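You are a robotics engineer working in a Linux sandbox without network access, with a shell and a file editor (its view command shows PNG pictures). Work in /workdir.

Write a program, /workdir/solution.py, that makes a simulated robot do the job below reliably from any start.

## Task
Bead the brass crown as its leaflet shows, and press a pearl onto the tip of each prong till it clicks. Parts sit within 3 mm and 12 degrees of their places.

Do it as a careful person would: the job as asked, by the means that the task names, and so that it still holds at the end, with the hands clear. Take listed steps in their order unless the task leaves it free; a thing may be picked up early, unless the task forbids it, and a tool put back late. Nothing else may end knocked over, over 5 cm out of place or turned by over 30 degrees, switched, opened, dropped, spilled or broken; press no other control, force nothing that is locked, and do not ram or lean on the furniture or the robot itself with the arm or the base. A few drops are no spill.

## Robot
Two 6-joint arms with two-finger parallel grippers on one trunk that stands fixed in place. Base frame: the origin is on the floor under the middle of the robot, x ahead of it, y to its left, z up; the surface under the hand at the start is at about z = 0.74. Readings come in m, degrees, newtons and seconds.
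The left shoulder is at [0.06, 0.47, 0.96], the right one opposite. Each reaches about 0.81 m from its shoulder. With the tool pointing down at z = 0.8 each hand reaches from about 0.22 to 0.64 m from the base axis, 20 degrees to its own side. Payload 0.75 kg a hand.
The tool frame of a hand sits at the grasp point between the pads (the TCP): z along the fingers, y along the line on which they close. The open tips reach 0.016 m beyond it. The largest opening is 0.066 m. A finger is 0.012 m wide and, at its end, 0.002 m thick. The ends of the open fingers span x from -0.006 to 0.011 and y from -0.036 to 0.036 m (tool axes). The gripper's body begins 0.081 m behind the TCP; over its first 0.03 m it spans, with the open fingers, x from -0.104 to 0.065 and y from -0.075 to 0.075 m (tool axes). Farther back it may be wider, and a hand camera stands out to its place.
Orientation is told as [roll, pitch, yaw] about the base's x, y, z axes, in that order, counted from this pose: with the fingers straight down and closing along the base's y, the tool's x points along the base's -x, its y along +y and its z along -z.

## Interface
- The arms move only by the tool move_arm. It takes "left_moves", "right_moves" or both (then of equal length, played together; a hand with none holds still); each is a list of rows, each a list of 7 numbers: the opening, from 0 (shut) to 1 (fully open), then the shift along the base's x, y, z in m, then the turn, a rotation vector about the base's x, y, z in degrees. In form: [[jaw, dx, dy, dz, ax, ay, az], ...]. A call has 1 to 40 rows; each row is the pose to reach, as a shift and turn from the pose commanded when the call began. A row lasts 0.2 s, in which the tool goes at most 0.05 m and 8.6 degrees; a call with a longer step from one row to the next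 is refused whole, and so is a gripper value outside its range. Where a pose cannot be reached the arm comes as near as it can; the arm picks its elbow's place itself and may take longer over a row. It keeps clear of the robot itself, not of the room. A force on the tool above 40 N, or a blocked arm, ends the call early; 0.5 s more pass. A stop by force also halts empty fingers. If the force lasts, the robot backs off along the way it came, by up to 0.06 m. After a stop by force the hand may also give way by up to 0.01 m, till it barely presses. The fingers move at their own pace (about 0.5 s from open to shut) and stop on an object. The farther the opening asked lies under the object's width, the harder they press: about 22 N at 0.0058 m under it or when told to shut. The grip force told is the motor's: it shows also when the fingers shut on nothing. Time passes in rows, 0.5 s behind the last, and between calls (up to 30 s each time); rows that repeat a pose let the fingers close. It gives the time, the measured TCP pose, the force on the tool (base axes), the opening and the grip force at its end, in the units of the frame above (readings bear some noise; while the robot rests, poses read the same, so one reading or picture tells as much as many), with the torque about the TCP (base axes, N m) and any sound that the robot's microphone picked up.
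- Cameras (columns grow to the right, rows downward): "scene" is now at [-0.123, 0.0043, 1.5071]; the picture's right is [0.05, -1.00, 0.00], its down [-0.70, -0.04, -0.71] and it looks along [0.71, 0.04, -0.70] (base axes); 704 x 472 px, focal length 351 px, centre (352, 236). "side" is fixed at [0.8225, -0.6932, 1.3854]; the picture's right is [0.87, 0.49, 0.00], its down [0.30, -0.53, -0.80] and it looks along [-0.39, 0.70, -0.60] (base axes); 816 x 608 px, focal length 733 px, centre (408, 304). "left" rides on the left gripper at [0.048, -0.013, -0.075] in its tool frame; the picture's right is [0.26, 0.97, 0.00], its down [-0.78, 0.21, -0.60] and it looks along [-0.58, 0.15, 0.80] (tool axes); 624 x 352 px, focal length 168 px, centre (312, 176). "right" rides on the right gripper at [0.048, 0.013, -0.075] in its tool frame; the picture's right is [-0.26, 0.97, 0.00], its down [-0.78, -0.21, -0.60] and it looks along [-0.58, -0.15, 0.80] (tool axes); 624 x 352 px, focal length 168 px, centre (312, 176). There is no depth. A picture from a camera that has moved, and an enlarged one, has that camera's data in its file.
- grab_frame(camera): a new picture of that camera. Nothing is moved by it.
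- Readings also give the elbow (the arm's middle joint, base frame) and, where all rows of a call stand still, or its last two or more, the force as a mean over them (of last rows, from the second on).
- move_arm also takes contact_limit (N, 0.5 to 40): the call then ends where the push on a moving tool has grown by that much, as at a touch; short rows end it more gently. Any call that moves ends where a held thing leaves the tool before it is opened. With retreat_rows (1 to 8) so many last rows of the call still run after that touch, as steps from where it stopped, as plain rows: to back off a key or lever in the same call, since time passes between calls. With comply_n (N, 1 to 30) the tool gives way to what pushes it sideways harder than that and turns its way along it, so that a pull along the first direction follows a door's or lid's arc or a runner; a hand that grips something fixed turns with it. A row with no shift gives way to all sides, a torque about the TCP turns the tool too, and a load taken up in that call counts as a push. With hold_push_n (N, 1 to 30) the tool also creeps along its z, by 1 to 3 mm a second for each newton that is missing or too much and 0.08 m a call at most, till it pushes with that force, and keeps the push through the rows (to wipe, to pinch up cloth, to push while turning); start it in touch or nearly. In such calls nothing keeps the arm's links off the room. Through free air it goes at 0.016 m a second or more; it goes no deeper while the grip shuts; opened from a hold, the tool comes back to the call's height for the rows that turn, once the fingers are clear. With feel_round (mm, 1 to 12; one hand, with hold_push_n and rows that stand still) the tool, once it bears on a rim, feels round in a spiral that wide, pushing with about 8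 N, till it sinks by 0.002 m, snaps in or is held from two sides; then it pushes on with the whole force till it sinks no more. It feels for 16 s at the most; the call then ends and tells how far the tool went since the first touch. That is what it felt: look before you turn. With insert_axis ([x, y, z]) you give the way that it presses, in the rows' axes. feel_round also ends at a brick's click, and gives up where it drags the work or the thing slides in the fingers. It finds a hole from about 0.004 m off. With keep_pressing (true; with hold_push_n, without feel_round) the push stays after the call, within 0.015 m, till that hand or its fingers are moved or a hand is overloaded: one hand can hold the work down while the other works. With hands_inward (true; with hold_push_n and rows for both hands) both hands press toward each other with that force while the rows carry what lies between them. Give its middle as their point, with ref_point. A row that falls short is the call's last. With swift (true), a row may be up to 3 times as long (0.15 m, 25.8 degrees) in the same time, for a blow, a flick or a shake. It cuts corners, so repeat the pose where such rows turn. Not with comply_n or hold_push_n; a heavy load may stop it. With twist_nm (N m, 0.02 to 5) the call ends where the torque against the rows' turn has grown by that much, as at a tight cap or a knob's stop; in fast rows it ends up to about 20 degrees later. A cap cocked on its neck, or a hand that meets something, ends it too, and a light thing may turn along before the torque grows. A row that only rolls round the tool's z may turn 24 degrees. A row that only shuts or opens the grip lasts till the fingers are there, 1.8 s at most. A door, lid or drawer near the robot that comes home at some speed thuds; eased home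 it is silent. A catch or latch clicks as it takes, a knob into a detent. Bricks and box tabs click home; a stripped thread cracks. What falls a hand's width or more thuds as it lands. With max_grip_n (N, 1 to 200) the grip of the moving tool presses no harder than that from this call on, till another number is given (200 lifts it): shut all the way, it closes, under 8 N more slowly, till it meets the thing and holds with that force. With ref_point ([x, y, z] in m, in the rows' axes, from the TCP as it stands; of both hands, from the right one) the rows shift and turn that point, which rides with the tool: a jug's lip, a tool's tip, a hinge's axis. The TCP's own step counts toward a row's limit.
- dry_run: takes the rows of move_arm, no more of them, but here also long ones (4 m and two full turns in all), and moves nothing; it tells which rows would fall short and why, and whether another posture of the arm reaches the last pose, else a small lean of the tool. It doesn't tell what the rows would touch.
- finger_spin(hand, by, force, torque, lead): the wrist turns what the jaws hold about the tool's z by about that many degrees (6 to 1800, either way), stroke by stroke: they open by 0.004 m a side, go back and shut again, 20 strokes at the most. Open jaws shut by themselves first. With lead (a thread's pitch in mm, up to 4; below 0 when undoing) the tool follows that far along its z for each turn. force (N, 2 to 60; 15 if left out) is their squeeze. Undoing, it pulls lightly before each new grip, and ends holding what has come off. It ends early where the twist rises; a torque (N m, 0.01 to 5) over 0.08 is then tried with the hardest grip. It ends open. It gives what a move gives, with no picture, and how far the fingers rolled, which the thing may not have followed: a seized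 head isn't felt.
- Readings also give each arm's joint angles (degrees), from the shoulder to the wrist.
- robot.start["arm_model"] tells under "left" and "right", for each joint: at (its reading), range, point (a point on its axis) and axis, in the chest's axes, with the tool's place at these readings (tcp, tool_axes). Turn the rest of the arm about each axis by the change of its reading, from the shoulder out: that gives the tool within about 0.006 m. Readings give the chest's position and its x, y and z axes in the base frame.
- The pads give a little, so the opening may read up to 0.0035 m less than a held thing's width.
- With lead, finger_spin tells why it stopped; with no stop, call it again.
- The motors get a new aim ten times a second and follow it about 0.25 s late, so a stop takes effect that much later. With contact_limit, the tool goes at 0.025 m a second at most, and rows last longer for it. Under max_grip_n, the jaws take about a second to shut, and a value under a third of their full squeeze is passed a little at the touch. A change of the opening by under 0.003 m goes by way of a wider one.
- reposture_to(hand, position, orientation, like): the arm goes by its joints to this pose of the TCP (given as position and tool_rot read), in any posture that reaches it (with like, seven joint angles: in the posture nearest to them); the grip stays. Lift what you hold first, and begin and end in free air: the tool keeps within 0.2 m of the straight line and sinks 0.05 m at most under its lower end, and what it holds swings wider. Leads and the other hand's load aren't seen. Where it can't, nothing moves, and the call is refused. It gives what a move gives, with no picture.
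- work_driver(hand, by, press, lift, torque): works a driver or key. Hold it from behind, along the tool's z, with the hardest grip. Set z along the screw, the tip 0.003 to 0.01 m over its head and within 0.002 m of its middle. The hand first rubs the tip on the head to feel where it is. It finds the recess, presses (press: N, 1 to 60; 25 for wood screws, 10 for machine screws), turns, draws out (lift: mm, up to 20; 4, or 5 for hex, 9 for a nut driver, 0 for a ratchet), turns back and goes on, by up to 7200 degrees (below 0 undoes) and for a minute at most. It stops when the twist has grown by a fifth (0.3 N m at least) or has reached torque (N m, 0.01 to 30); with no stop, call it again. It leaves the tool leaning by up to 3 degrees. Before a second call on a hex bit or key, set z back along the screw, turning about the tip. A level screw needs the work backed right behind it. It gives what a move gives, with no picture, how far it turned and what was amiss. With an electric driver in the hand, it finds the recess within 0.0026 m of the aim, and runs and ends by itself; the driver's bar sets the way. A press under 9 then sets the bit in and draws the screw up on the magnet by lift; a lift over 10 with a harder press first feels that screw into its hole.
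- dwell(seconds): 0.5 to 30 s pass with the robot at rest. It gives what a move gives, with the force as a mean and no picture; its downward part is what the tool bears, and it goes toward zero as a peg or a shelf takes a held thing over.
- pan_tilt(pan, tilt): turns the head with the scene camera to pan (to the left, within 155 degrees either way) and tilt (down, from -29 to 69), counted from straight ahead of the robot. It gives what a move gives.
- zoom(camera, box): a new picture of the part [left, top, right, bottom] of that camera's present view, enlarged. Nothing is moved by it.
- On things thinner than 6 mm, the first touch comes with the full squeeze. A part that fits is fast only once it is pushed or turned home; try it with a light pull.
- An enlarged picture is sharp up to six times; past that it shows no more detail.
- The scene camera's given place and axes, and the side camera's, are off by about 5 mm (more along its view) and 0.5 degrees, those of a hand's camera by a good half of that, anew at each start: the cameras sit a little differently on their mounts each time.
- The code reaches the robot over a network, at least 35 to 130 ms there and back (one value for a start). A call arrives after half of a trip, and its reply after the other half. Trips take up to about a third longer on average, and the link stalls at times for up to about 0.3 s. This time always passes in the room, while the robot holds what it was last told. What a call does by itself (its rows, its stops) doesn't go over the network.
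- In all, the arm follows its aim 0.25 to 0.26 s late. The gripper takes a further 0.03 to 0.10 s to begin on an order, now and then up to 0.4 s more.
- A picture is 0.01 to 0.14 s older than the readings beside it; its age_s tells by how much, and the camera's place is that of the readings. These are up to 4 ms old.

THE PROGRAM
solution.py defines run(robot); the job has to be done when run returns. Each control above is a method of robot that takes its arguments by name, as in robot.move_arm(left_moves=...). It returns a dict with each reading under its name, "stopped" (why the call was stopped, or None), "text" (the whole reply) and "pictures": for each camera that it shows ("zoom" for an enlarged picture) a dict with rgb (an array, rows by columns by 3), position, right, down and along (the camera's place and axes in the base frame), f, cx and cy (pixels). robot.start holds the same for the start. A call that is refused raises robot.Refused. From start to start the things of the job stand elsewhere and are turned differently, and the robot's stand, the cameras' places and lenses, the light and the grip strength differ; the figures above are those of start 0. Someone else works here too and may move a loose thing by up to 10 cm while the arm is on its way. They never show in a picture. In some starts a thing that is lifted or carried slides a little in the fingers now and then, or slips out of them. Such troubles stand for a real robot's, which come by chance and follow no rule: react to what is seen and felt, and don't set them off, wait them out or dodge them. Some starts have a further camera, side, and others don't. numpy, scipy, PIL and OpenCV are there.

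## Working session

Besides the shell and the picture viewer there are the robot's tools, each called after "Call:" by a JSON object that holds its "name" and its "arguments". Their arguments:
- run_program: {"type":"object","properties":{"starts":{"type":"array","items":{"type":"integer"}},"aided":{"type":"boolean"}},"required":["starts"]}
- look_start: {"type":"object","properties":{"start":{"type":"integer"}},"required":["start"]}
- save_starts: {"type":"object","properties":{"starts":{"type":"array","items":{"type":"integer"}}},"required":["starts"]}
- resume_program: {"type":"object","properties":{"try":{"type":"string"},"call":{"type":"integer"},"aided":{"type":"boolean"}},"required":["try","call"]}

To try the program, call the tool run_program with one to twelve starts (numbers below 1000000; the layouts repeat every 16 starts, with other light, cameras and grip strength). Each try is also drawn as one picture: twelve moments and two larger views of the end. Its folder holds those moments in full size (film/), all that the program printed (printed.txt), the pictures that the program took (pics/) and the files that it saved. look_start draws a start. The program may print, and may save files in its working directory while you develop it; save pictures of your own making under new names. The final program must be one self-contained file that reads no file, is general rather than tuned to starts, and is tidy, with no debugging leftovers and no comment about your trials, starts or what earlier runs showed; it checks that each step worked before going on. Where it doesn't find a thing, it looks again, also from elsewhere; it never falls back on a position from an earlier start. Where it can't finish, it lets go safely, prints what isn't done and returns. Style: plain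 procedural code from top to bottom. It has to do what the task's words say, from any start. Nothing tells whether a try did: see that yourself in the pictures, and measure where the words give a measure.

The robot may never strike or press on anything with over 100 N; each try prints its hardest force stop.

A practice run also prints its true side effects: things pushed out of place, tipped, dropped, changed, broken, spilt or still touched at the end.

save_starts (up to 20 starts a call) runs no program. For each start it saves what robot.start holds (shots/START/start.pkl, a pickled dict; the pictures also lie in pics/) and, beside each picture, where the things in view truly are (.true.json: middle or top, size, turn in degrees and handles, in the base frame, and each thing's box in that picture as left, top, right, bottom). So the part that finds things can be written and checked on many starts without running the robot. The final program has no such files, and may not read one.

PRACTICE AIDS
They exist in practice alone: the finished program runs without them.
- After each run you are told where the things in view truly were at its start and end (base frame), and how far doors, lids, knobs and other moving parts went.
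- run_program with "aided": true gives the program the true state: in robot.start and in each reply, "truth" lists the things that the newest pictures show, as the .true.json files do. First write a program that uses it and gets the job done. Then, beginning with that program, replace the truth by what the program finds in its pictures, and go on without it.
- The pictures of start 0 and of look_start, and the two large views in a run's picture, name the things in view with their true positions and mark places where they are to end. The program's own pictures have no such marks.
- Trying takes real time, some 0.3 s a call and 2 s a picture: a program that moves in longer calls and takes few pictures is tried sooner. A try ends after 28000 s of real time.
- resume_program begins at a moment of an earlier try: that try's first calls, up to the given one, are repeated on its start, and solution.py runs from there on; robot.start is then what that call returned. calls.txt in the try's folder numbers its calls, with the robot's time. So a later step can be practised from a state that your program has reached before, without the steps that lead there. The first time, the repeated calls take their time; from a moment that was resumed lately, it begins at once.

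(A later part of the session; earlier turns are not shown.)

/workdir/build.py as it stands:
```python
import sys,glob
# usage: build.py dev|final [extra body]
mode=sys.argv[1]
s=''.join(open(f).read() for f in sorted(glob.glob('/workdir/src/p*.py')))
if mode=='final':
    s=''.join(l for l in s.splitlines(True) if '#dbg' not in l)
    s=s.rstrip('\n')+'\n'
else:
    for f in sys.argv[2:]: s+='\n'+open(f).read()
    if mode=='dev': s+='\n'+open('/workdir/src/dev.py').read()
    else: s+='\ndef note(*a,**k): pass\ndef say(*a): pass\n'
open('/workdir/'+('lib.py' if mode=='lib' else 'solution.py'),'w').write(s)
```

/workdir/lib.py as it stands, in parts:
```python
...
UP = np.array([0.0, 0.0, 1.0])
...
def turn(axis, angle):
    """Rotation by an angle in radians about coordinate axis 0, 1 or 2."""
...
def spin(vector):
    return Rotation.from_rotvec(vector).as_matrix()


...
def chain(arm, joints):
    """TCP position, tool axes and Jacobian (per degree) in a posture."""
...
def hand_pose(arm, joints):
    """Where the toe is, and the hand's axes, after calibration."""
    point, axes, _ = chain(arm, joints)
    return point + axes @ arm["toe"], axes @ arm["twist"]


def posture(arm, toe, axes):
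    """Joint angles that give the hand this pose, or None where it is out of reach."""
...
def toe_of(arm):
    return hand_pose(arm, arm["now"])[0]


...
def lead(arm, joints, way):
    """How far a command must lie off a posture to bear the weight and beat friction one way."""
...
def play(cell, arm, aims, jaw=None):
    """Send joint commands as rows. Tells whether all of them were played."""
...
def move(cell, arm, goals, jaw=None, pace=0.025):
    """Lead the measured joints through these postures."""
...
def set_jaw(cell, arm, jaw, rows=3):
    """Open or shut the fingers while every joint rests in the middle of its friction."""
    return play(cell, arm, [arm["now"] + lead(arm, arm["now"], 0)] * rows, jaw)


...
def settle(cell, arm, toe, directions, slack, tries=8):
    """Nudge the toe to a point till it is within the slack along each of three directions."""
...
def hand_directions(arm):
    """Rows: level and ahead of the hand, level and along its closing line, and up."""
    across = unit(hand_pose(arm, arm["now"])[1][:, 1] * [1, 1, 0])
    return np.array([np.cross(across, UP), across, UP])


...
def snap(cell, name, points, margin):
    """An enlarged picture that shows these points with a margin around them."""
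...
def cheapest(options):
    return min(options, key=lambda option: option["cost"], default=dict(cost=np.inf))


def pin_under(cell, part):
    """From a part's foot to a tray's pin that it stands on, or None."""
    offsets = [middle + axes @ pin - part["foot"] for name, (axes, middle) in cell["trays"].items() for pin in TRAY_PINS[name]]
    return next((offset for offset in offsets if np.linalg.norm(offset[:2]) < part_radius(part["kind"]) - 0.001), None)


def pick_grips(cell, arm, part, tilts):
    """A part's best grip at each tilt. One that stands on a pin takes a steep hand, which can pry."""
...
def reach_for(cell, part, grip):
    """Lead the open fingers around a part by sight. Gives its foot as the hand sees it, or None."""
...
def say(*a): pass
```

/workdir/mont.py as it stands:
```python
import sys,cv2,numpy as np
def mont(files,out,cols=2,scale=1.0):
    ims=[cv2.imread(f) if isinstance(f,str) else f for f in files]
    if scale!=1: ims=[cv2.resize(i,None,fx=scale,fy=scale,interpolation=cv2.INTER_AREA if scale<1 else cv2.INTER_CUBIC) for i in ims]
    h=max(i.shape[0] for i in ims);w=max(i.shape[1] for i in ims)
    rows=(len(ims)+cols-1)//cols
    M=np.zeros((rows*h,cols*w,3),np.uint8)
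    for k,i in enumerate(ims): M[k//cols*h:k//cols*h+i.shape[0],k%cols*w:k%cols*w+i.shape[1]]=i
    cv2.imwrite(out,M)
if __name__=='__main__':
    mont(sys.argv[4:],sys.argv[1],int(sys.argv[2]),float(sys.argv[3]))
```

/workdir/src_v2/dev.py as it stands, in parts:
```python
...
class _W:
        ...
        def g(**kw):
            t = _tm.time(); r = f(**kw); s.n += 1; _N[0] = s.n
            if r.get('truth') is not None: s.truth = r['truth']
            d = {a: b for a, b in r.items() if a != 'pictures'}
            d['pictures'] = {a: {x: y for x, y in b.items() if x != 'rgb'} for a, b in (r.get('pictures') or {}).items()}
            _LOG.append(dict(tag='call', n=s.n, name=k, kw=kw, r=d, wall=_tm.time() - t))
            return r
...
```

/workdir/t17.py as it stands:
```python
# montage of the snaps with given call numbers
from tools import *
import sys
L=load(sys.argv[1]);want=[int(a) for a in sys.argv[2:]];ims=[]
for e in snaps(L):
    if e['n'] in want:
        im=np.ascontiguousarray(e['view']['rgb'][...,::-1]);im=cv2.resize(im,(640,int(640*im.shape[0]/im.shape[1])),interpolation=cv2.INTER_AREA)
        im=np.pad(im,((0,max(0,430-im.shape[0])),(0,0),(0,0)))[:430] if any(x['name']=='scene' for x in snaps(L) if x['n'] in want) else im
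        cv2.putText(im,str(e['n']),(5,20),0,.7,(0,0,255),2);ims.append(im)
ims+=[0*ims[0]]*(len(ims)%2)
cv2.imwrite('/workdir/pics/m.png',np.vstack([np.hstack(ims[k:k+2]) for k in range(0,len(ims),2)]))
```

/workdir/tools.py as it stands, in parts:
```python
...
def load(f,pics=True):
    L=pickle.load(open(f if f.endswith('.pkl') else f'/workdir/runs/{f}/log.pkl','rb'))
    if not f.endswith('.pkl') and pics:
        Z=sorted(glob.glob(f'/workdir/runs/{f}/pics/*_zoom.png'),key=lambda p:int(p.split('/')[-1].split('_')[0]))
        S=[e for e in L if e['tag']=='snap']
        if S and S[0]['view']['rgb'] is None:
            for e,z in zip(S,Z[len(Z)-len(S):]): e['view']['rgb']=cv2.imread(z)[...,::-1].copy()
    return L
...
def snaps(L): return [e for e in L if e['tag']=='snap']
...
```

Call:
{"name": "run_program", "arguments": {"starts": [0,5,10], "aided": true}}

```text
start 0: the program ran to its end; ended at 173 s after 53 calls; force stops 0; side effects: crown beads is still touched; crown spare purple is still touched; picture: runs/017_start0/film.png
truly, at the start (base frame, m): blue crown bead middle [0.414, 0.231, 0.747], turned -51.0 degrees; green crown bead middle [0.465, 0.237, 0.747], turned 153.0 degrees; red crown bead middle [0.388, 0.153, 0.749], turned 123.0 degrees; green crown bead middle [0.602, 0.353, 0.747], turned 108.0 degrees; red crown bead middle [0.435, -0.115, 0.749], turned -16.0 degrees; yellow crown bead middle [0.458, 0.307, 0.745], turned -120.0 degrees; red crown bead middle [0.579, 0.165, 0.756], turned 46.0 degrees; green crown bead middle [0.661, 0.337, 0.747], turned 171.0 degrees; blue crown bead middle [0.457, 0.076, 0.747], turned 129.0 degrees; pearl middle [0.61, -0.303, 0.753], turned -147.0 degrees; pearl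 middle [0.528, -0.3, 0.753], turned 169.0 degrees; pearl middle [0.426, -0.294, 0.747], turned 79.0 degrees; pearl middle [0.654, -0.236, 0.753], turned -150.0 degrees; pearl middle [0.438, -0.249, 0.747], turned -5.0 degrees; pearl middle [0.427, -0.159, 0.747], turned 171.0 degrees; pearl middle [0.416, -0.381, 0.747], turned 136.0 degrees
truly, at the end (base frame, m): blue crown bead middle [0.414, 0.231, 0.747], turned -51.0 degrees; green crown bead middle [0.457, 0.233, 0.747], turned 145.0 degrees; red crown bead middle [0.388, 0.153, 0.749], turned 123.0 degrees; green crown bead middle [0.611, 0.409, 0.747], turned 148.0 degrees; red crown bead middle [0.435, -0.115, 0.749], turned -16.0 degrees; yellow crown bead middle [0.458, 0.307, 0.745], turned -120.0 degrees; red crown bead middle [0.653, 0.285, 0.755], turned 53.0 degrees; green crown bead middle [0.691, 0.415, 0.747], turned -140.0 degrees; blue crown bead middle [0.457, 0.076, 0.747], turned 129.0 degrees; pearl middle [0.61, -0.303, 0.753], turned -147.0 degrees; pearl middle [0.528, -0.3, 0.753], turned 169.0 degrees; pearl middle [0.426, -0.294, 0.747], turned 79.0 degrees; pearl middle [0.654, -0.236, 0.753], turned -150.0 degrees; pearl middle [0.438, -0.249, 0.747], turned -5.0 degrees; pearl middle [0.427, -0.159, 0.747], turned 171.0 degrees; pearl middle [0.416, -0.381, 0.747], turned 136.0 degrees
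wall 341 cpu 18

start 5: the program ran to its end; ended at 172 s after 51 calls; force stops 0; side effects: crown red is still touched; picture: runs/017_start5/film.png
truly, at the start (base frame, m): blue crown bead middle [0.432, 0.099, 0.747], turned 105.0 degrees; green crown bead middle [0.449, -0.008, 0.747], turned 128.0 degrees; red crown bead middle [0.339, 0.136, 0.749], turned -117.0 degrees; green crown bead middle [0.547, 0.389, 0.747], turned 155.0 degrees; red crown bead middle [0.526, 0.256, 0.756], turned 54.0 degrees; yellow crown bead middle [0.446, -0.067, 0.745], turned -53.0 degrees; red crown bead middle [0.599, 0.338, 0.749], turned 74.0 degrees; green crown bead middle [0.439, 0.146, 0.747], turned -96.0 degrees; blue crown bead middle [0.477, 0.357, 0.747], turned -35.0 degrees; pearl middle [0.451, -0.427, 0.747], turned -97.0 degrees; pearl middle [0.525, -0.439, 0.747], turned 62.0 degrees; pearl middle [0.565, -0.431, 0.747], turned 44.0 degrees; pearl middle [0.408, -0.133, 0.747], turned 129.0 degrees; pearl middle [0.349, -0.256, 0.747], turned 147.0 degrees; pearl middle [0.44, -0.186, 0.747], turned -72.0 degrees; pearl middle [0.659, -0.171, 0.747], turned -122.0 degrees
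truly, at the end (base frame, m): blue crown bead middle [0.432, 0.099, 0.747], turned 105.0 degrees; green crown bead middle [0.449, -0.008, 0.747], turned 128.0 degrees; red crown bead middle [0.339, 0.136, 0.749], turned -117.0 degrees; green crown bead middle [0.547, 0.389, 0.747], turned 155.0 degrees; red crown bead middle [0.514, 0.179, 0.762], turned 60.0 degrees; yellow crown bead middle [0.446, -0.067, 0.745], turned -53.0 degrees; red crown bead middle [0.596, 0.342, 0.749], turned 67.0 degrees; green crown bead middle [0.439, 0.146, 0.747], turned -96.0 degrees; blue crown bead middle [0.477, 0.357, 0.747], turned -35.0 degrees; pearl middle [0.451, -0.427, 0.747], turned -97.0 degrees; pearl middle [0.525, -0.439, 0.747], turned 62.0 degrees; pearl middle [0.565, -0.431, 0.747], turned 44.0 degrees; pearl middle [0.408, -0.133, 0.747], turned 129.0 degrees; pearl middle [0.349, -0.256, 0.747], turned 147.0 degrees; pearl middle [0.44, -0.186, 0.747], turned -72.0 degrees; pearl middle [0.659, -0.171, 0.747], turned -122.0 degrees
wall 385 cpu 19

start 10: the program ran to its end; ended at 170 s after 53 calls; force stops 0; side effects: none; picture: runs/017_start10/film.png
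truly, at the start (base frame, m): blue crown bead middle [0.701, 0.291, 0.747], turned 83.0 degrees; green crown bead middle [0.53, 0.299, 0.753], turned 48.0 degrees; red crown bead middle [0.415, 0.012, 0.749], turned -14.0 degrees; green crown bead middle [0.43, 0.387, 0.747], turned 77.0 degrees; red crown bead middle [0.619, 0.272, 0.756], turned -94.0 degrees; yellow crown bead middle [0.568, 0.446, 0.745], turned 104.0 degrees; red crown bead middle [0.635, 0.449, 0.749], turned -78.0 degrees; green crown bead middle [0.41, 0.051, 0.747], turned 117.0 degrees; blue crown bead middle [0.433, 0.263, 0.747], turned -119.0 degrees; pearl middle [0.572, -0.076, 0.747], turned -66.0 degrees; pearl middle [0.352, -0.129, 0.747], turned 24.0 degrees; pearl middle [0.503, -0.376, 0.747], turned -73.0 degrees; pearl middle [0.583, -0.346, 0.747], turned -137.0 degrees; pearl middle [0.614, -0.211, 0.753], turned -114.0 degrees; pearl middle [0.452, -0.285, 0.747], turned -67.0 degrees; pearl middle [0.525, -0.259, 0.753], turned 11.0 degrees
truly, at the end (base frame, m): blue crown bead middle [0.701, 0.291, 0.747], turned 83.0 degrees; green crown bead middle [0.552, 0.376, 0.753], turned 26.0 degrees; red crown bead middle [0.415, 0.012, 0.749], turned -14.0 degrees; green crown bead middle [0.43, 0.387, 0.747], turned 77.0 degrees; red crown bead middle [0.631, 0.273, 0.755], turned -110.0 degrees; yellow crown bead middle [0.568, 0.446, 0.745], turned 104.0 degrees; red crown bead middle [0.635, 0.449, 0.749], turned -78.0 degrees; green crown bead middle [0.41, 0.051, 0.747], turned 117.0 degrees; blue crown bead middle [0.433, 0.263, 0.747], turned -119.0 degrees; pearl middle [0.572, -0.076, 0.747], turned -66.0 degrees; pearl middle [0.352, -0.129, 0.747], turned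 24.0 degrees; pearl middle [0.503, -0.376, 0.747], turned -73.0 degrees; pearl middle [0.583, -0.346, 0.747], turned -137.0 degrees; pearl middle [0.614, -0.211, 0.753], turned -114.0 degrees; pearl middle [0.452, -0.285, 0.747], turned -67.0 degrees; pearl middle [0.525, -0.259, 0.753], turned 11.0 degrees
wall 447 cpu 20
```

```bash
cd /workdir && for s in 0 5 10; do echo == $s; cat runs/017_start$s/say.txt | cut -c1-170 | grep -v '^left\|^right' | tail -20; done; python3 t17.py 017_start0 27 29 33 36 38 40 42 44
```

```text
== 0
   5 fingers right 89 120 [0.6 -0.3 -2.8]
  13 survey pe85 pe85 pe83 pe81 pe80 pe80 pe78 re72 gr70 pu69 bl67 bl67 or65 gr64 re63 re60 ye58 gr49
  18 pin [-1.6 -4.5 -6.0] red [577.5 159.8 746.0] 10 -38.9438
  20 see red [3.8 1.1 -32.1]
  22 see red [1.5 0.6 -21.1]
  24 see red [1.3 0.3 -0.5]
  25 before grip [1.0 0.1 -0.5]
  26 grip [0.0 0.0 0.0] gap 0.0187 [0.579, 0.165, 0.756] 2 [0.746, 0.766] [6.4, -3.3, 1.3]
  26 21.6000
  28 lift [-1.3 0.9 5.5] gap 0.0181 [0.576, 0.167, 0.76] 2 [0.75, 0.77] [12.6, -6.9, -10.6]
  33 dwelt [3.5 -1.8 23.5] gap 0.0001 [0.578, 0.168, 0.756] 6 [0.745, 0.766] None
  34 stopped: stopped in row 1 (left hand): the held thing left the tool; the commanded pose is now the measured one time: 149.4
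  35 down [3.6 -1.8 22.6] gap 0.0001 [0.578, 0.168, 0.756] 6 [0.745, 0.766] [10.3, -6.9, -0.8]
  36 pressed [-0.2 0.7 18.4] gap 0.0001 [0.579, 0.169, 0.755] 1 [0.746, 0.765] [-0.8, 0.0, 11.6]
  39 pitch 9 [-5.8 3.2 14.8] gap 0.0001 [0.586, 0.17, 0.755] 0 [0.746, 0.765] None
  41 pitch 18 [-13.6 7.3 -0.1] gap 0.0001 [0.586, 0.17, 0.756] 1 [0.746, 0.765] None
  43 pitch 27 [-14.2 6.0 0.1] gap 0.0001 [0.586, 0.169, 0.756] 2 [0.746, 0.765] None
  45 pitch 36 [-12.8 2.9 1.8] gap 0.0001 [0.586, 0.169, 0.756] 2 [0.746, 0.766] None
  49 lift [-13.8 4.1 12.8] gap 0.0001 [0.587, 0.169, 0.756] 1 [0.746, 0.765] None
  53 level [73.4 153.5 1.8] gap 0.0001 [0.653, 0.285, 0.755] 2 [0.746, 0.765] None
== 5
  13 survey pe79 pe78 pe76 pe75 pe75 pe74 pe72 re67 re64 re64 pu63 gr61 gr61 bl60 gr59 or58 bl56 ye53
  18 pin [1.9 4.0 -6.0] red [525.2 269.6 746.0] 6 0.6922
  20 see red [-3.0 -6.3 -26.3]
  22 see red [0.8 -0.2 -21.8]
  24 see red [0.9 -0.1 -0.9]
  24 before grip [0.9 -0.1 -0.9]
  25 grip [0.0 0.0 0.0] gap 0.0177 [0.526, 0.256, 0.756] 0 [0.747, 0.766] [-4.5, 2.9, 1.2]
  25 33.6000
  27 lift [-2.6 0.2 6.3] gap 0.0177 [0.524, 0.256, 0.762] 2 [0.752, 0.772] [2.0, -2.1, -9.0]
  32 dwelt [1.4 -3.5 17.1] gap 0.0178 [0.528, 0.252, 0.773] 5 [0.763, 0.784] None
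  33 down [-0.4 -3.0 0.5] gap 0.0173 [0.527, 0.253, 0.757] 1 [0.747, 0.767] [-4.7, 2.4, 10.2]
  34 pressed [-0.3 -2.9 0.2] gap 0.0173 [0.527, 0.253, 0.757] 1 [0.747, 0.767] [10.3, -4.5, 12.6]
  37 pitch 9 [-2.2 -1.9 -2.2] gap 0.0173 [0.524, 0.253, 0.756] 2 [0.747, 0.766] None
  39 pitch 18 [-4.6 -0.7 -3.6] gap 0.0173 [0.522, 0.254, 0.757] 1 [0.747, 0.766] None
  41 pitch 27 [-5.1 0.2 -4.9] gap 0.0174 [0.521, 0.254, 0.757] 2 [0.747, 0.767] None
  43 pitch 36 [-4.7 1.6 -6.6] gap 0.0174 [0.521, 0.254, 0.757] 2 [0.747, 0.767] None
  47 lift [-7.6 3.6 2.7] gap 0.0174 [0.519, 0.257, 0.766] 3 [0.756, 0.777] None
  48 stopped: None time: 170.6
l
  51 level [-13.8 -74.6 4.3] gap 0.0174 [0.514, 0.179, 0.762] 25 [0.749, 0.775] None
== 10
   5 fingers right 100 124 [3.2 -1.2 -0.2]
  13 survey pe86 pe85 pe81 pe80 pe79 pe78 pe76 pu73 bl71 gr69 re67 gr66 re64 gr62 bl62 re62 ye60 or58
  18 pin [-6.1 -4.9 -6.0] red [621.1 268.9 746.0] 6 4.2781
  20 see red [5.5 1.0 -30.3]
  22 see red [0.2 -0.0 -20.6]
  24 see red [1.1 -0.4 0.7]
  26 before grip [0.2 0.0 -0.1]
  27 grip [0.0 0.0 0.0] gap 0.0179 [0.618, 0.273, 0.756] 3 [0.746, 0.766] [-0.4, -0.2, 0.3]
  27 25.8000
  29 lift [-0.2 -0.6 7.8] gap 0.0176 [0.62, 0.272, 0.764] 6 [0.754, 0.775] [21.2, -8.3, -10.0]
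  34 dwelt [2.6 -0.5 19.9] gap 0.0168 [0.626, 0.273, 0.776] 13 [0.764, 0.788] None
  35 down [2.5 0.9 1.7] gap 0.0170 [0.626, 0.274, 0.758] 5 [0.748, 0.768] [-19.4, 8.0, 12.2]
  36 pressed [1.5 2.0 -0.1] gap 0.0167 [0.625, 0.275, 0.757] 5 [0.747, 0.768] [-0.2, -0.6, 9.1]
  39 pitch 9 [-1.4 2.1 0.2] gap 0.0149 [0.622, 0.275, 0.758] 6 [0.748, 0.769] None
  40 stopped: stopped in row 4 (left hand): the held thing left the tool; the commanded pose is now the measured one time: 159.6
  42 pitch 18 [-2.2 3.6 0.3] gap 0.0000 [0.627, 0.273, 0.756] 4 [0.746, 0.766] None
  44 pitch 27 [-1.4 5.5 1.3] gap 0.0000 [0.627, 0.273, 0.756] 5 [0.745, 0.766] None
  46 pitch 36 [0.9 6.7 3.5] gap 0.0000 [0.627, 0.273, 0.756] 5 [0.745, 0.766] None
  50 lift [-1.2 7.2 15.8] gap 0.0000 [0.631, 0.273, 0.755] 0 [0.746, 0.765] None
  53 level [-1.9 6.9 13.4] gap 0.0000 [0.631, 0.273, 0.755] 0 [0.746, 0.765] None
```

```bash
cd /workdir && python3 t17.py 017_start5 26 28 32 35 37 39 41 43 46 47
```

```text
(no output)
```

View /workdir/pics/m.png

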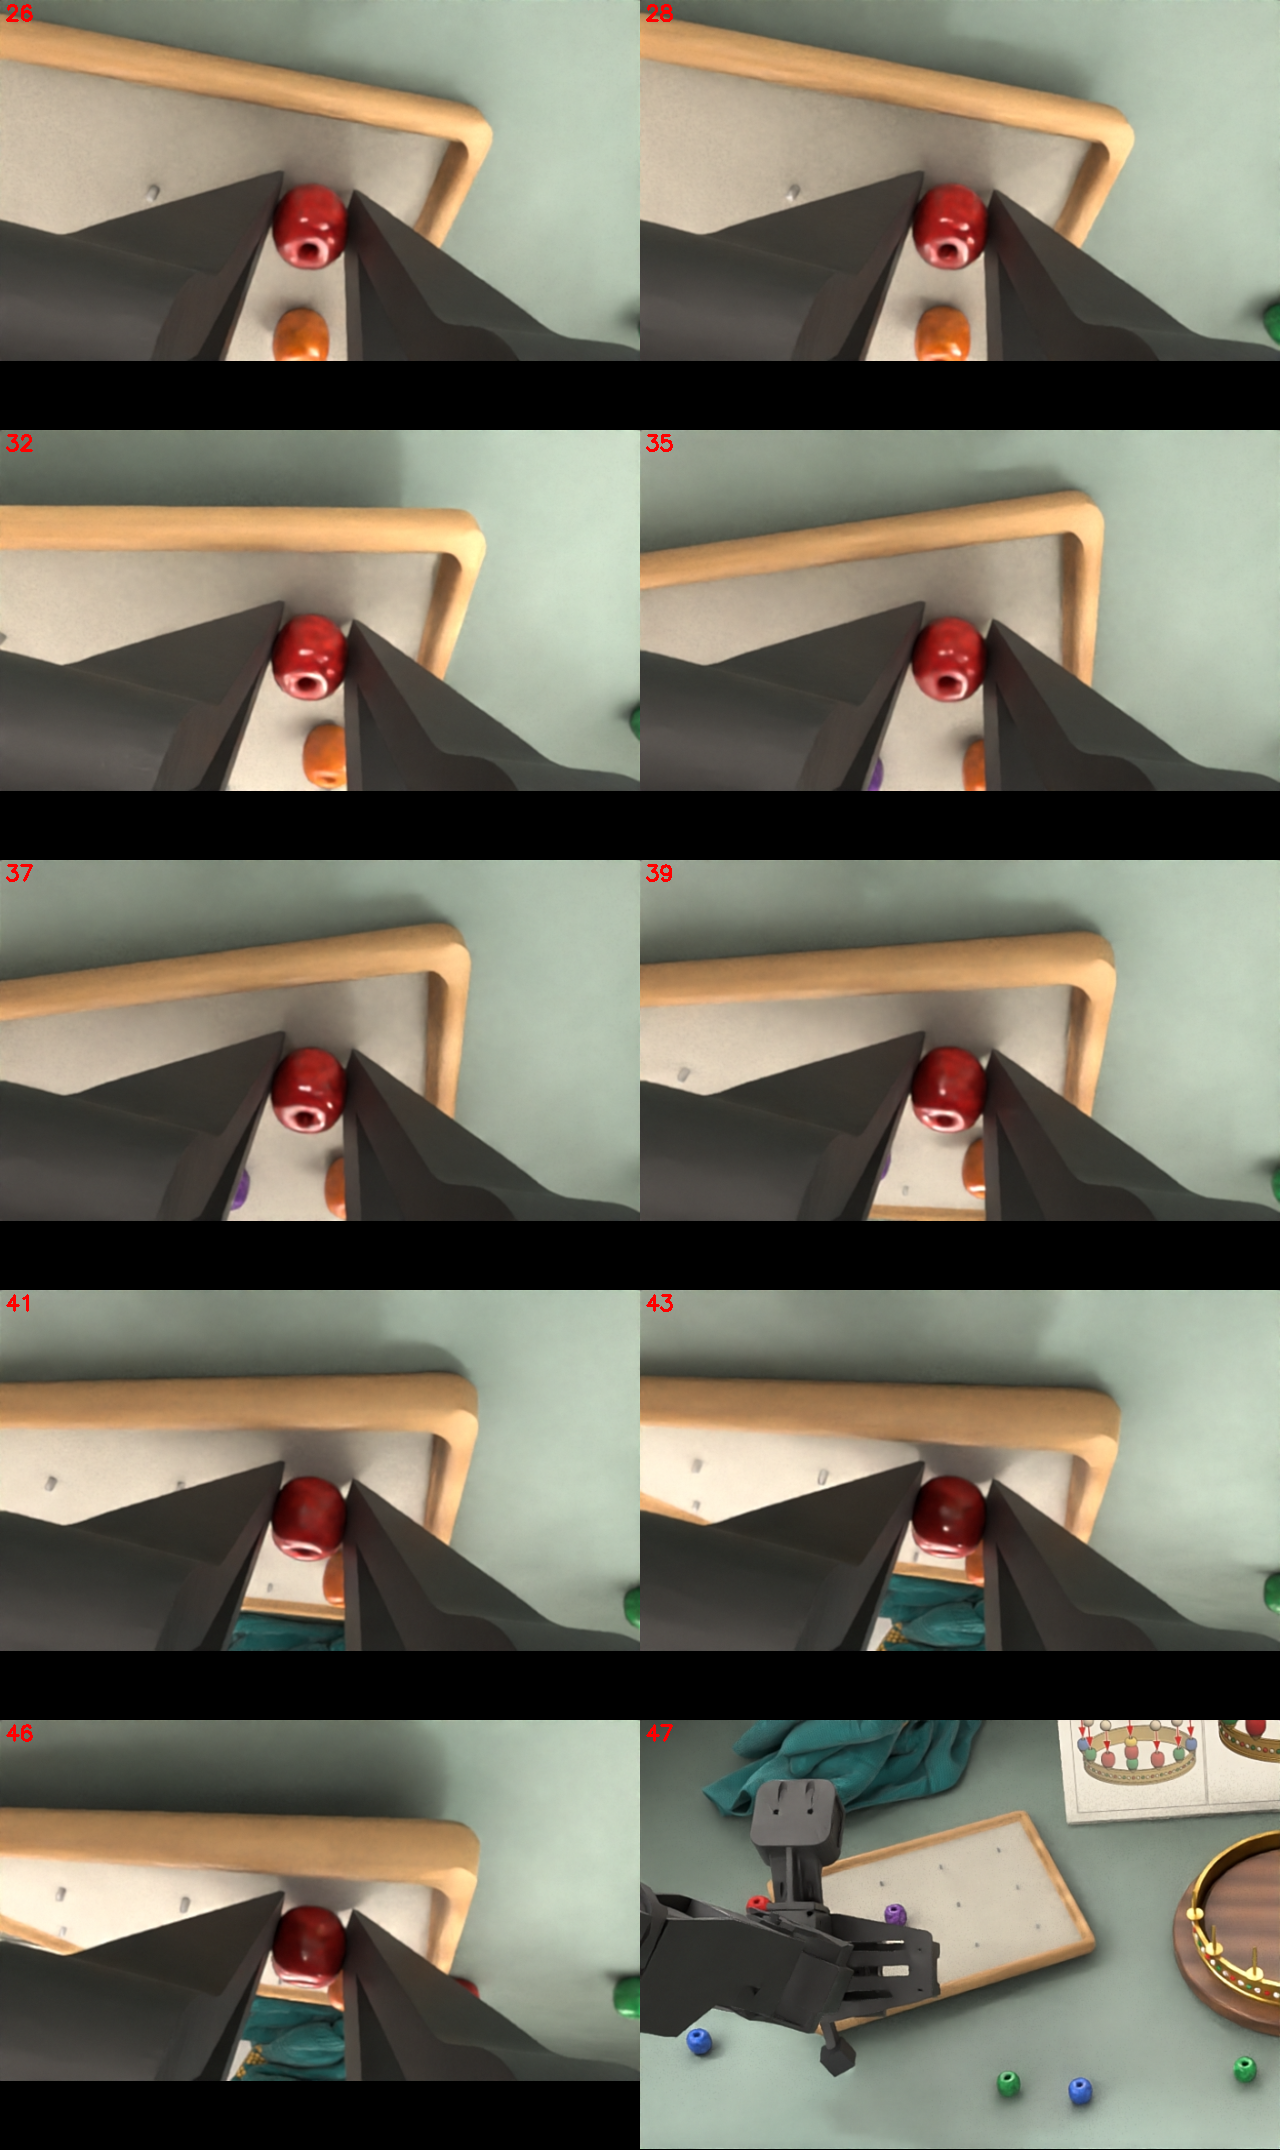

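```bash
cd /workdir && python3 t17.py 015_start0 28 31 36 37 40 41 43 44; python3 t16.py 015_start5 24 45 red | cut -c1-120 | grep -v zoom;  python3 t16.py 015_start10 27 45 red | cut -c1-120 | grep -v zoom
```

```text
24 move left t56.1 rows5 p[526.9 258.5 764.3] F[-8.8, 4.9, 12.0] g35.2  
        red [0.339, 0.136, 0.749] tilt 0
        red [0.528, 0.256, 0.756] tilt 2
        red [0.599, 0.338, 0.749] tilt 0
   >> touch -0.0019
25 move left t57.5 rows4 p[527.4 257.7 764.4] F[-2.9, 0.5, 1.9] g17.7  
        red [0.528, 0.255, 0.756] tilt 2
   >> gap 0.0177
28 move left t60.2 rows7 p[526.7 258.7 772.1] F[13.5, -5.9, -9.4] g17.6  
        red [0.527, 0.256, 0.764] tilt 5
   >> lift 0.0077
        red [0.527, 0.256, 0.764] tilt 6
31 move left t62.9 rows7 p[527.5 259.4 764.8] F[-7.2, 3.5, 9.8] g17.3  
        red [0.527, 0.257, 0.756] tilt 3
   >> down 0.0004
32 move left t66.5 rows14 p[527.4 251.3 765.4] F[-10.0, 8.0, 12.5] g18.4  
        red [0.531, 0.253, 0.756] tilt 10
   >> rolled [27.8 -11.9 0.1] [2.7 -1.8 6.1] gap 0.0184 [-10.0, 8.0, 12.5]
35 move left t69.2 rows7 p[524.9 252.3 771. ] F[11.9, -8.1, -11.2] g18.4  
        red [0.528, 0.255, 0.762] tilt 11
   >> up [-0.0 -0.7 11.9]
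36 move left t71.9 rows10 p[525.8 260.1 777.3] F[13.4, -6.5, -7.5] g17.9  
        red [0.525, 0.258, 0.764] tilt 16
   >> level [-1.8 0.9 12.7] gap 0.0179
        red [0.525, 0.259, 0.765] tilt 16
39 move left t74.6 rows7 p[524.4 260.8 784.9] F[1.2, -1.1, -8.8] g17.9  
        red [0.524, 0.259, 0.772] tilt 16
   >> lift 0.0076
27 move left t55.5 rows3 p[619.  274.9 763.6] F[13.3, -5.7, -5.0] g35.1  
        red [0.415, 0.012, 0.749] tilt 0
        red [0.619, 0.272, 0.756] tilt 2
        red [0.635, 0.449, 0.749] tilt 0
   >> before grip [-0.6 0.1 0.3]
28 move left t57.1 rows5 p[622.6 273.8 762.3] F[-14.4, 5.8, 6.5] g35.1  
        red [0.618, 0.272, 0.756] tilt 2
   >> touch -0.0013
29 move left t58.5 rows4 p[622.9 275.  762.3] F[1.7, -0.4, 0.3] g17.7  
        red [0.619, 0.271, 0.756] tilt 2
   >> gap 0.0177
32 move left t60.8 rows7 p[620.6 275.  767.6] F[12.4, -4.5, -10.2] g17.5  
        red [0.617, 0.271, 0.762] tilt 3
   >> lift 0.0053
        red [0.617, 0.271, 0.762] tilt 4
35 move left t63.0 rows6 p[621.8 276.6 762.1] F[-11.9, 4.8, 9.1] g17.5  
        red [0.617, 0.272, 0.756] tilt 1
   >> down -0.0003
36 move left t66.6 rows14 p[623.1 276.8 766.3] F[8.6, -3.6, -1.0] g18.9  
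        red [0.621, 0.272, 0.756] tilt 7
   >> rolled [-30.1 -3.3 -1.4] [1.7 -6.6 9.2] gap 0.0189 [8.6, -3.6, -1.0]
        red [0.621, 0.273, 0.756] tilt 7
39 move left t68.9 rows7 p[619.8 278.9 771.5] F[14.9, -2.9, -10.1] g18.6  
        red [0.618, 0.274, 0.761] tilt 10
   >> up [-1.7 -4.5 14.3]
40 move left t71.5 rows10 p[620.5 277.7 776.2] F[-11.1, 5.4, 1.1] g17.6  
        red [0.619, 0.274, 0.763] tilt 2
   >> level [-1.5 1.2 14.1] gap 0.0176
        red [0.619, 0.274, 0.763] tilt 3
43 move left t73.9 rows7 p[618.5 277.3 781.5] F[6.5, -1.7, -9.9] g17.6  
        red [0.616, 0.274, 0.769] tilt 10
   >> lift 0.0053
        red [0.616, 0.274, 0.769] tilt 11
```

View /workdir/pics/m.png

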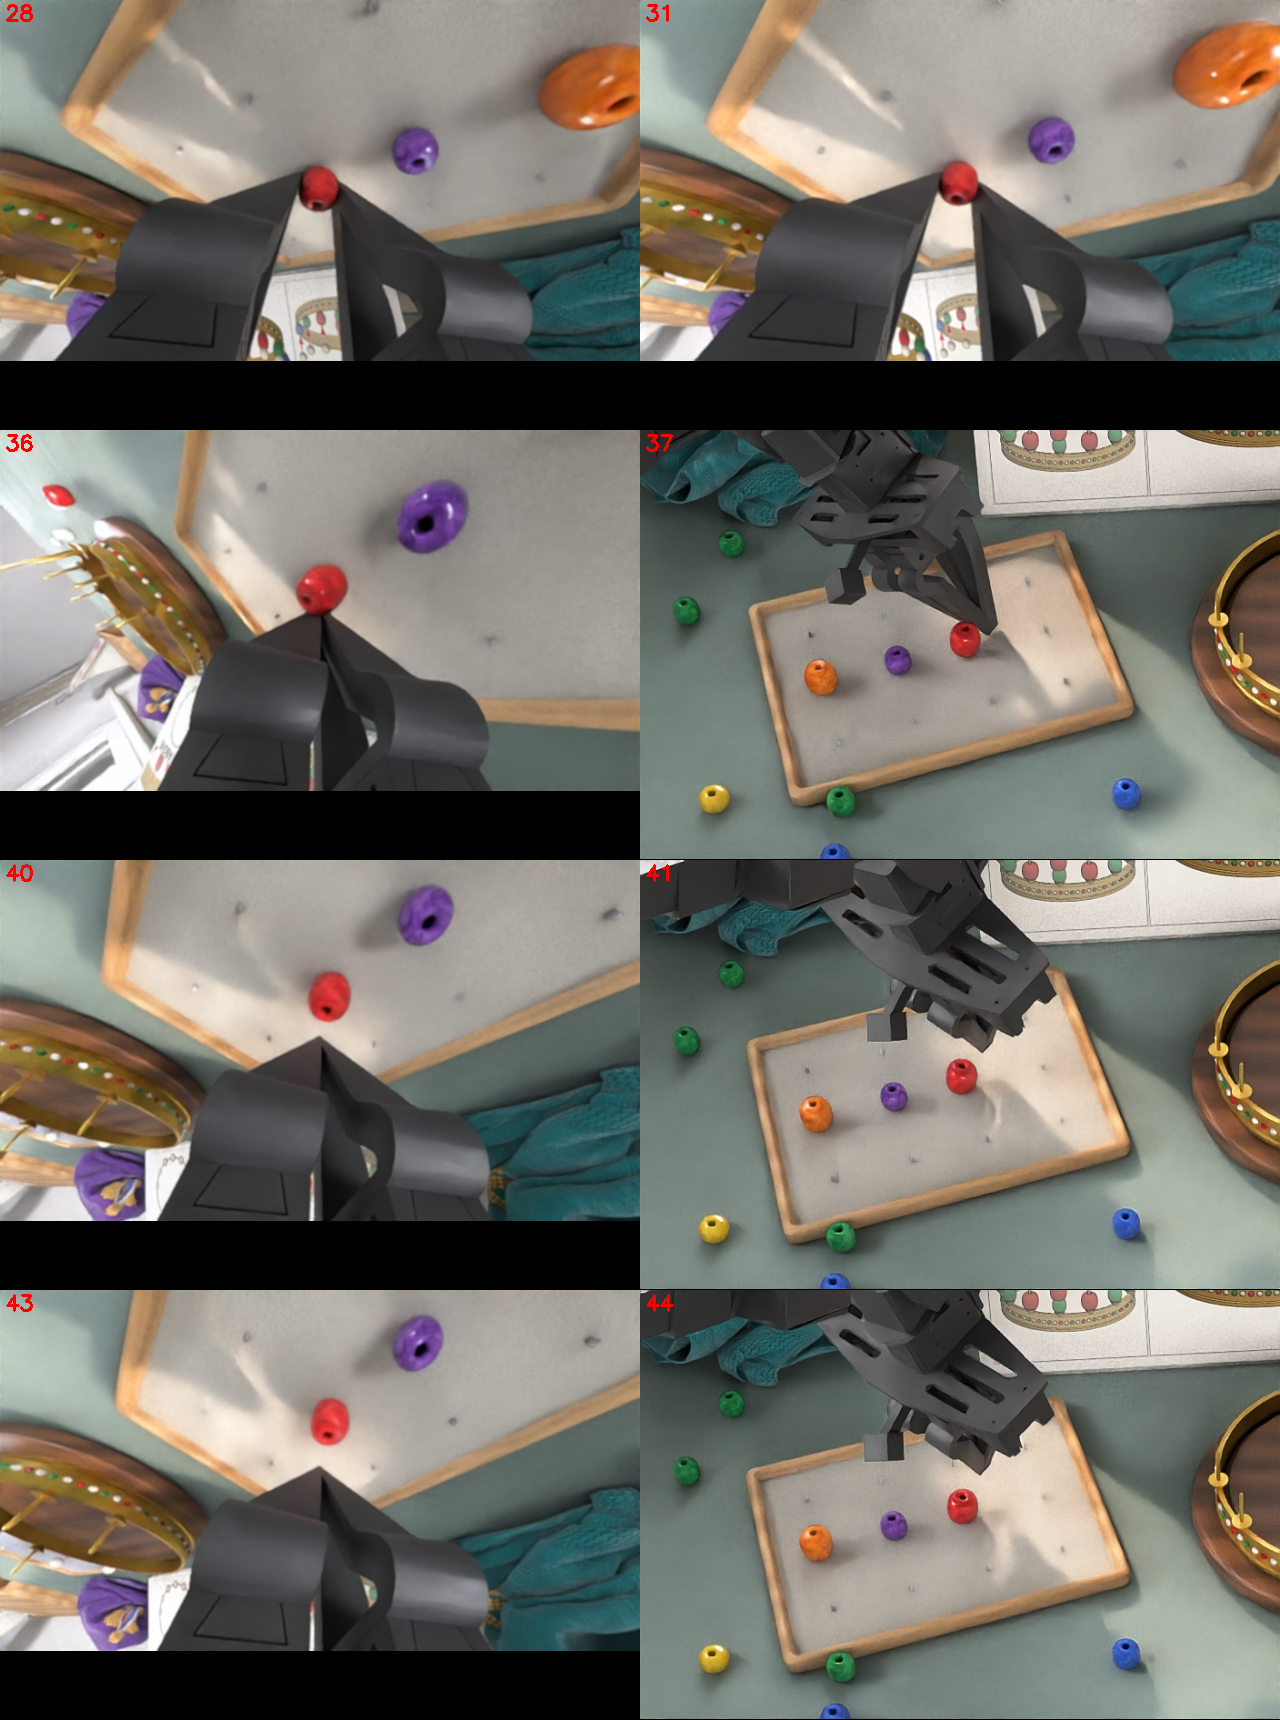

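```bash
cd /workdir && cat > expcommon.py <<'EOF'

import pickle, glob
STIFFNESS = np.array([43, 265, 227, 10.4, 37, 10.4])
def pushing(arm, joints, force):
    return np.degrees(np.degrees(chain(arm, joints)[2][:3]).T @ force / STIFFNESS)

def tell(cell, tag, arm, toe, name="red"):
    t = [t for t in cell["robot"].truth or [] if t["name"].startswith(name)]
    t = min(t, key=lambda t: np.linalg.norm(np.array(t["centre"]) - toe), default={})
    say(tag, toe_of(arm) - toe, "gap", arm["gap"], t.get("centre"), "tilt", t.get("tilt"), "yaw", t.get("yaw"), t.get("foot_top_z"), cell.get("F"))

def look(cell, arm, scene=False):
    cell["F"] = cell["reply"].get(arm["name"] + "_force")
    snap(cell, arm["name"], toe_of(arm), 0.035)
    if scene: snap(cell, "scene", cell["trays"]["left"][1], 0.13)

def restore(robot, start):
    cell = pickle.load(open(f"/workdir/runs/017_start{start}/cell.pkl", "rb"))
    cell["robot"] = robot
    return cell
EOF
cat > expF.py <<'EOF'
def run(robot):
    global grip_offset
    cell = restore(robot, START)
    part = next(p for p in cell["parts"] if p["kind"] in ("red", "green", "blue") and pin_under(cell, p) is not None)
    pin = pin_under(cell, part)
    arm = cell["arms"]["left"]
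    def grip_offset(kind, heading, tilt): return 0.0035 * UP - 0.0035 * turn(2, np.radians(heading))[:, 0]
    grip = cheapest(dict(g, cost=g["cost"] + t) for t in (6, 10, 14) for g in pick_grips(cell, arm, part, (t,)))
    say("pin", pin, part["kind"], part["foot"], grip["tilt"], grip["heading"])
    foot = reach_for(cell, part, grip)
    toe, axes = hand_pose(arm, arm["now"])
    centre = foot + 0.0097 * UP
    ahead, across, _ = hand_directions(arm)
    side = 1 if pin @ across > 0 else -1
    def at(angle):
        roll = spin(side * np.radians(angle) * ahead)
        return posture(arm, centre + roll @ (toe - centre), roll @ axes)
    for stroke in range(3):
        move(cell, arm, [at(-15)], jaw=0.5, pace=0.005)
        settle(cell, arm, hand_pose(arm, at(-15))[0], hand_directions(arm), (0.001, 0.001, 0.001), tries=3)
        set_jaw(cell, arm, 0, rows=4)
        look(cell, arm)
        tell(cell, "grip", arm, toe)
        for angle in range(-5, 16, 10):
            path = [at(a) for a in (angle - 10, angle - 7, angle - 3, angle, angle)]
            way = np.sign(path[-1] - path[0]) * (np.abs(path[-1] - path[0]) > 0.1)
            play(cell, arm, [p + lead(arm, p, way) + pushing(arm, p, -10 * UP) for p in path[1:]])
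            look(cell, arm, angle == 15)
            tell(cell, "roll %d" % angle, arm, toe)
        set_jaw(cell, arm, 0, rows=2)
        set_jaw(cell, arm, 0.5, rows=4)
        look(cell, arm)
        tell(cell, "open", arm, toe)
EOF
echo "START=5" > st.py; python3 build.py dev expcommon.py st.py expF.py; python3 -c "
import pickle;print(pickle.load(open('runs/017_start5/cell.pkl','rb'))['n'])"; sed -n 15,22p runs/017_start5/calls.txt | cut -c1-150
```

```text
18
15 31.8 s zoom
16 39.9 s move_arm
17 45.7 s move_arm
18 45.9 s zoom
19 51.5 s move_arm
20 51.6 s zoom
21 53.1 s move_arm
22 53.2 s zoom
```

Call:
{"name": "resume_program", "arguments": {"try": "017_start5", "call": 18, "aided": true}}

```text
start 5: the program ran to its end; ended at 96 s after 49 calls; force stops 0; side effects: crown beads is still touched; picture: runs/018_start5/film.png
truly, at the start (base frame, m): blue crown bead middle [0.432, 0.099, 0.747], turned 105.0 degrees; green crown bead middle [0.449, -0.008, 0.747], turned 128.0 degrees; red crown bead middle [0.339, 0.136, 0.749], turned -117.0 degrees; green crown bead middle [0.547, 0.389, 0.747], turned 155.0 degrees; red crown bead middle [0.526, 0.256, 0.756], turned 54.0 degrees; yellow crown bead middle [0.446, -0.067, 0.745], turned -53.0 degrees; red crown bead middle [0.599, 0.338, 0.749], turned 74.0 degrees; green crown bead middle [0.439, 0.146, 0.747], turned -96.0 degrees; blue crown bead middle [0.477, 0.357, 0.747], turned -35.0 degrees; pearl middle [0.451, -0.427, 0.747], turned -97.0 degrees; pearl middle [0.525, -0.439, 0.747], turned 62.0 degrees; pearl middle [0.565, -0.431, 0.747], turned 44.0 degrees; pearl middle [0.408, -0.133, 0.747], turned 129.0 degrees; pearl middle [0.349, -0.256, 0.747], turned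 147.0 degrees; pearl middle [0.44, -0.186, 0.747], turned -72.0 degrees; pearl middle [0.659, -0.171, 0.747], turned -122.0 degrees
truly, at the end (base frame, m): blue crown bead middle [0.432, 0.099, 0.747], turned 105.0 degrees; green crown bead middle [0.449, -0.008, 0.747], turned 128.0 degrees; red crown bead middle [0.339, 0.136, 0.749], turned -117.0 degrees; green crown bead middle [0.547, 0.389, 0.747], turned 155.0 degrees; red crown bead middle [0.504, 0.239, 0.755], turned 168.0 degrees; yellow crown bead middle [0.446, -0.067, 0.745], turned -53.0 degrees; red crown bead middle [0.599, 0.338, 0.749], turned 74.0 degrees; green crown bead middle [0.439, 0.146, 0.747], turned -96.0 degrees; blue crown bead middle [0.477, 0.357, 0.747], turned -35.0 degrees; pearl middle [0.451, -0.427, 0.747], turned -97.0 degrees; pearl middle [0.525, -0.439, 0.747], turned 62.0 degrees; pearl middle [0.565, -0.431, 0.747], turned 44.0 degrees; pearl middle [0.408, -0.133, 0.747], turned 129.0 degrees; pearl middle [0.349, -0.256, 0.747], turned 147.0 degrees; pearl middle [0.44, -0.186, 0.747], turned -72.0 degrees; pearl middle [0.659, -0.171, 0.747], turned -122.0 degrees
wall 168 cpu 4
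```

```bash
cd /workdir && cut -c1-170 runs/018_start5/say.txt; python3 - <<'EOF'
from tools import *
L=load('018_start5',False);print([e['n'] for e in snaps(L)])
EOF
```

```text
   0 pin [1.9 4.0 -6.0] red [525.2 269.6 746.0] 6 -23.3078
   2 see red [1.4 -6.0 -26.0]
   4 see red [2.3 -0.5 -21.2]
   6 see red [2.0 0.1 -0.2]
   8 before grip [-0.1 0.1 -0.3]
  12 grip [-0.9 -0.6 0.1] gap 0.0184 [0.527, 0.255, 0.756] tilt 3 yaw 60.0000 [0.746, 0.766] [-5.1, 1.4, 1.2]
  14 roll -5 [-1.8 -0.3 -0.9] gap 0.0182 [0.526, 0.255, 0.756] tilt 5 yaw 59.0000 [0.745, 0.766] [13.8, -6.4, 4.6]
  16 roll 5 [-2.3 0.3 -1.7] gap 0.0176 [0.526, 0.255, 0.756] tilt 5 yaw 59.0000 [0.745, 0.766] [-9.3, 5.1, 14.7]
  19 roll 15 [-2.8 0.3 -0.9] gap 0.0183 [0.526, 0.255, 0.756] tilt 7 yaw 59.0000 [0.745, 0.767] [-9.0, 6.4, 17.4]
  22 open [-1.1 3.1 1.6] gap 0.0328 [0.526, 0.253, 0.756] tilt 8 yaw 56.0000 [0.745, 0.767] [-3.3, 1.7, 2.5]
  25 grip [-0.5 -1.4 0.7] gap 0.0188 [0.526, 0.255, 0.756] tilt 7 yaw 58.0000 [0.745, 0.767] [9.3, -3.2, 1.1]
  27 roll -5 [-1.4 -0.6 -0.2] gap 0.0182 [0.526, 0.255, 0.756] tilt 8 yaw 59.0000 [0.745, 0.767] [14.2, -6.4, 4.7]
  29 roll 5 [-2.0 -0.1 -1.4] gap 0.0178 [0.526, 0.255, 0.756] tilt 8 yaw 59.0000 [0.745, 0.767] [-3.8, 2.6, 14.7]
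  32 roll 15 [-2.6 -0.0 -1.1] gap 0.0175 [0.526, 0.255, 0.756] tilt 10 yaw 59.0000 [0.745, 0.767] [-7.0, 5.7, 17.0]
  35 open [-0.5 2.6 1.5] gap 0.0323 [0.508, 0.253, 0.756] tilt 85 yaw 173.0000 [0.743, 0.768] [0.1, 0.2, 3.0]
  39 grip [-0.5 -0.0 -0.6] gap 0.0001 [0.506, 0.252, 0.755] tilt 90 yaw 172.0000 [0.742, 0.768] [-0.8, 0.7, -0.1]
  41 roll -5 [-3.0 4.8 -4.1] gap 0.0001 [0.506, 0.252, 0.755] tilt 90 yaw 172.0000 [0.742, 0.768] [11.1, -3.7, 3.1]
  43 roll 5 [-3.7 4.4 -3.5] gap 0.0001 [0.506, 0.25, 0.755] tilt 90 yaw 174.0000 [0.742, 0.769] [-11.1, 7.6, 14.8]
  46 roll 15 [-1.9 4.5 -3.1] gap 0.0001 [0.507, 0.248, 0.755] tilt 90 yaw 175.0000 [0.742, 0.768] [-7.5, 6.9, 15.4]
  49 open [2.1 9.4 1.7] gap 0.0325 [0.504, 0.239, 0.755] tilt 90 yaw 168.0000 [0.743, 0.767] [-5.9, 5.5, 5.3]
[2, 4, 6, 12, 14, 16, 18, 19, 22, 25, 27, 29, 31, 32, 35, 39, 41, 43, 45, 46, 49]
```

```bash
cd /workdir && python3 t17.py 018_start5 12 14 16 18 22 25 27 29 31 35
```

```text
(no output)
```

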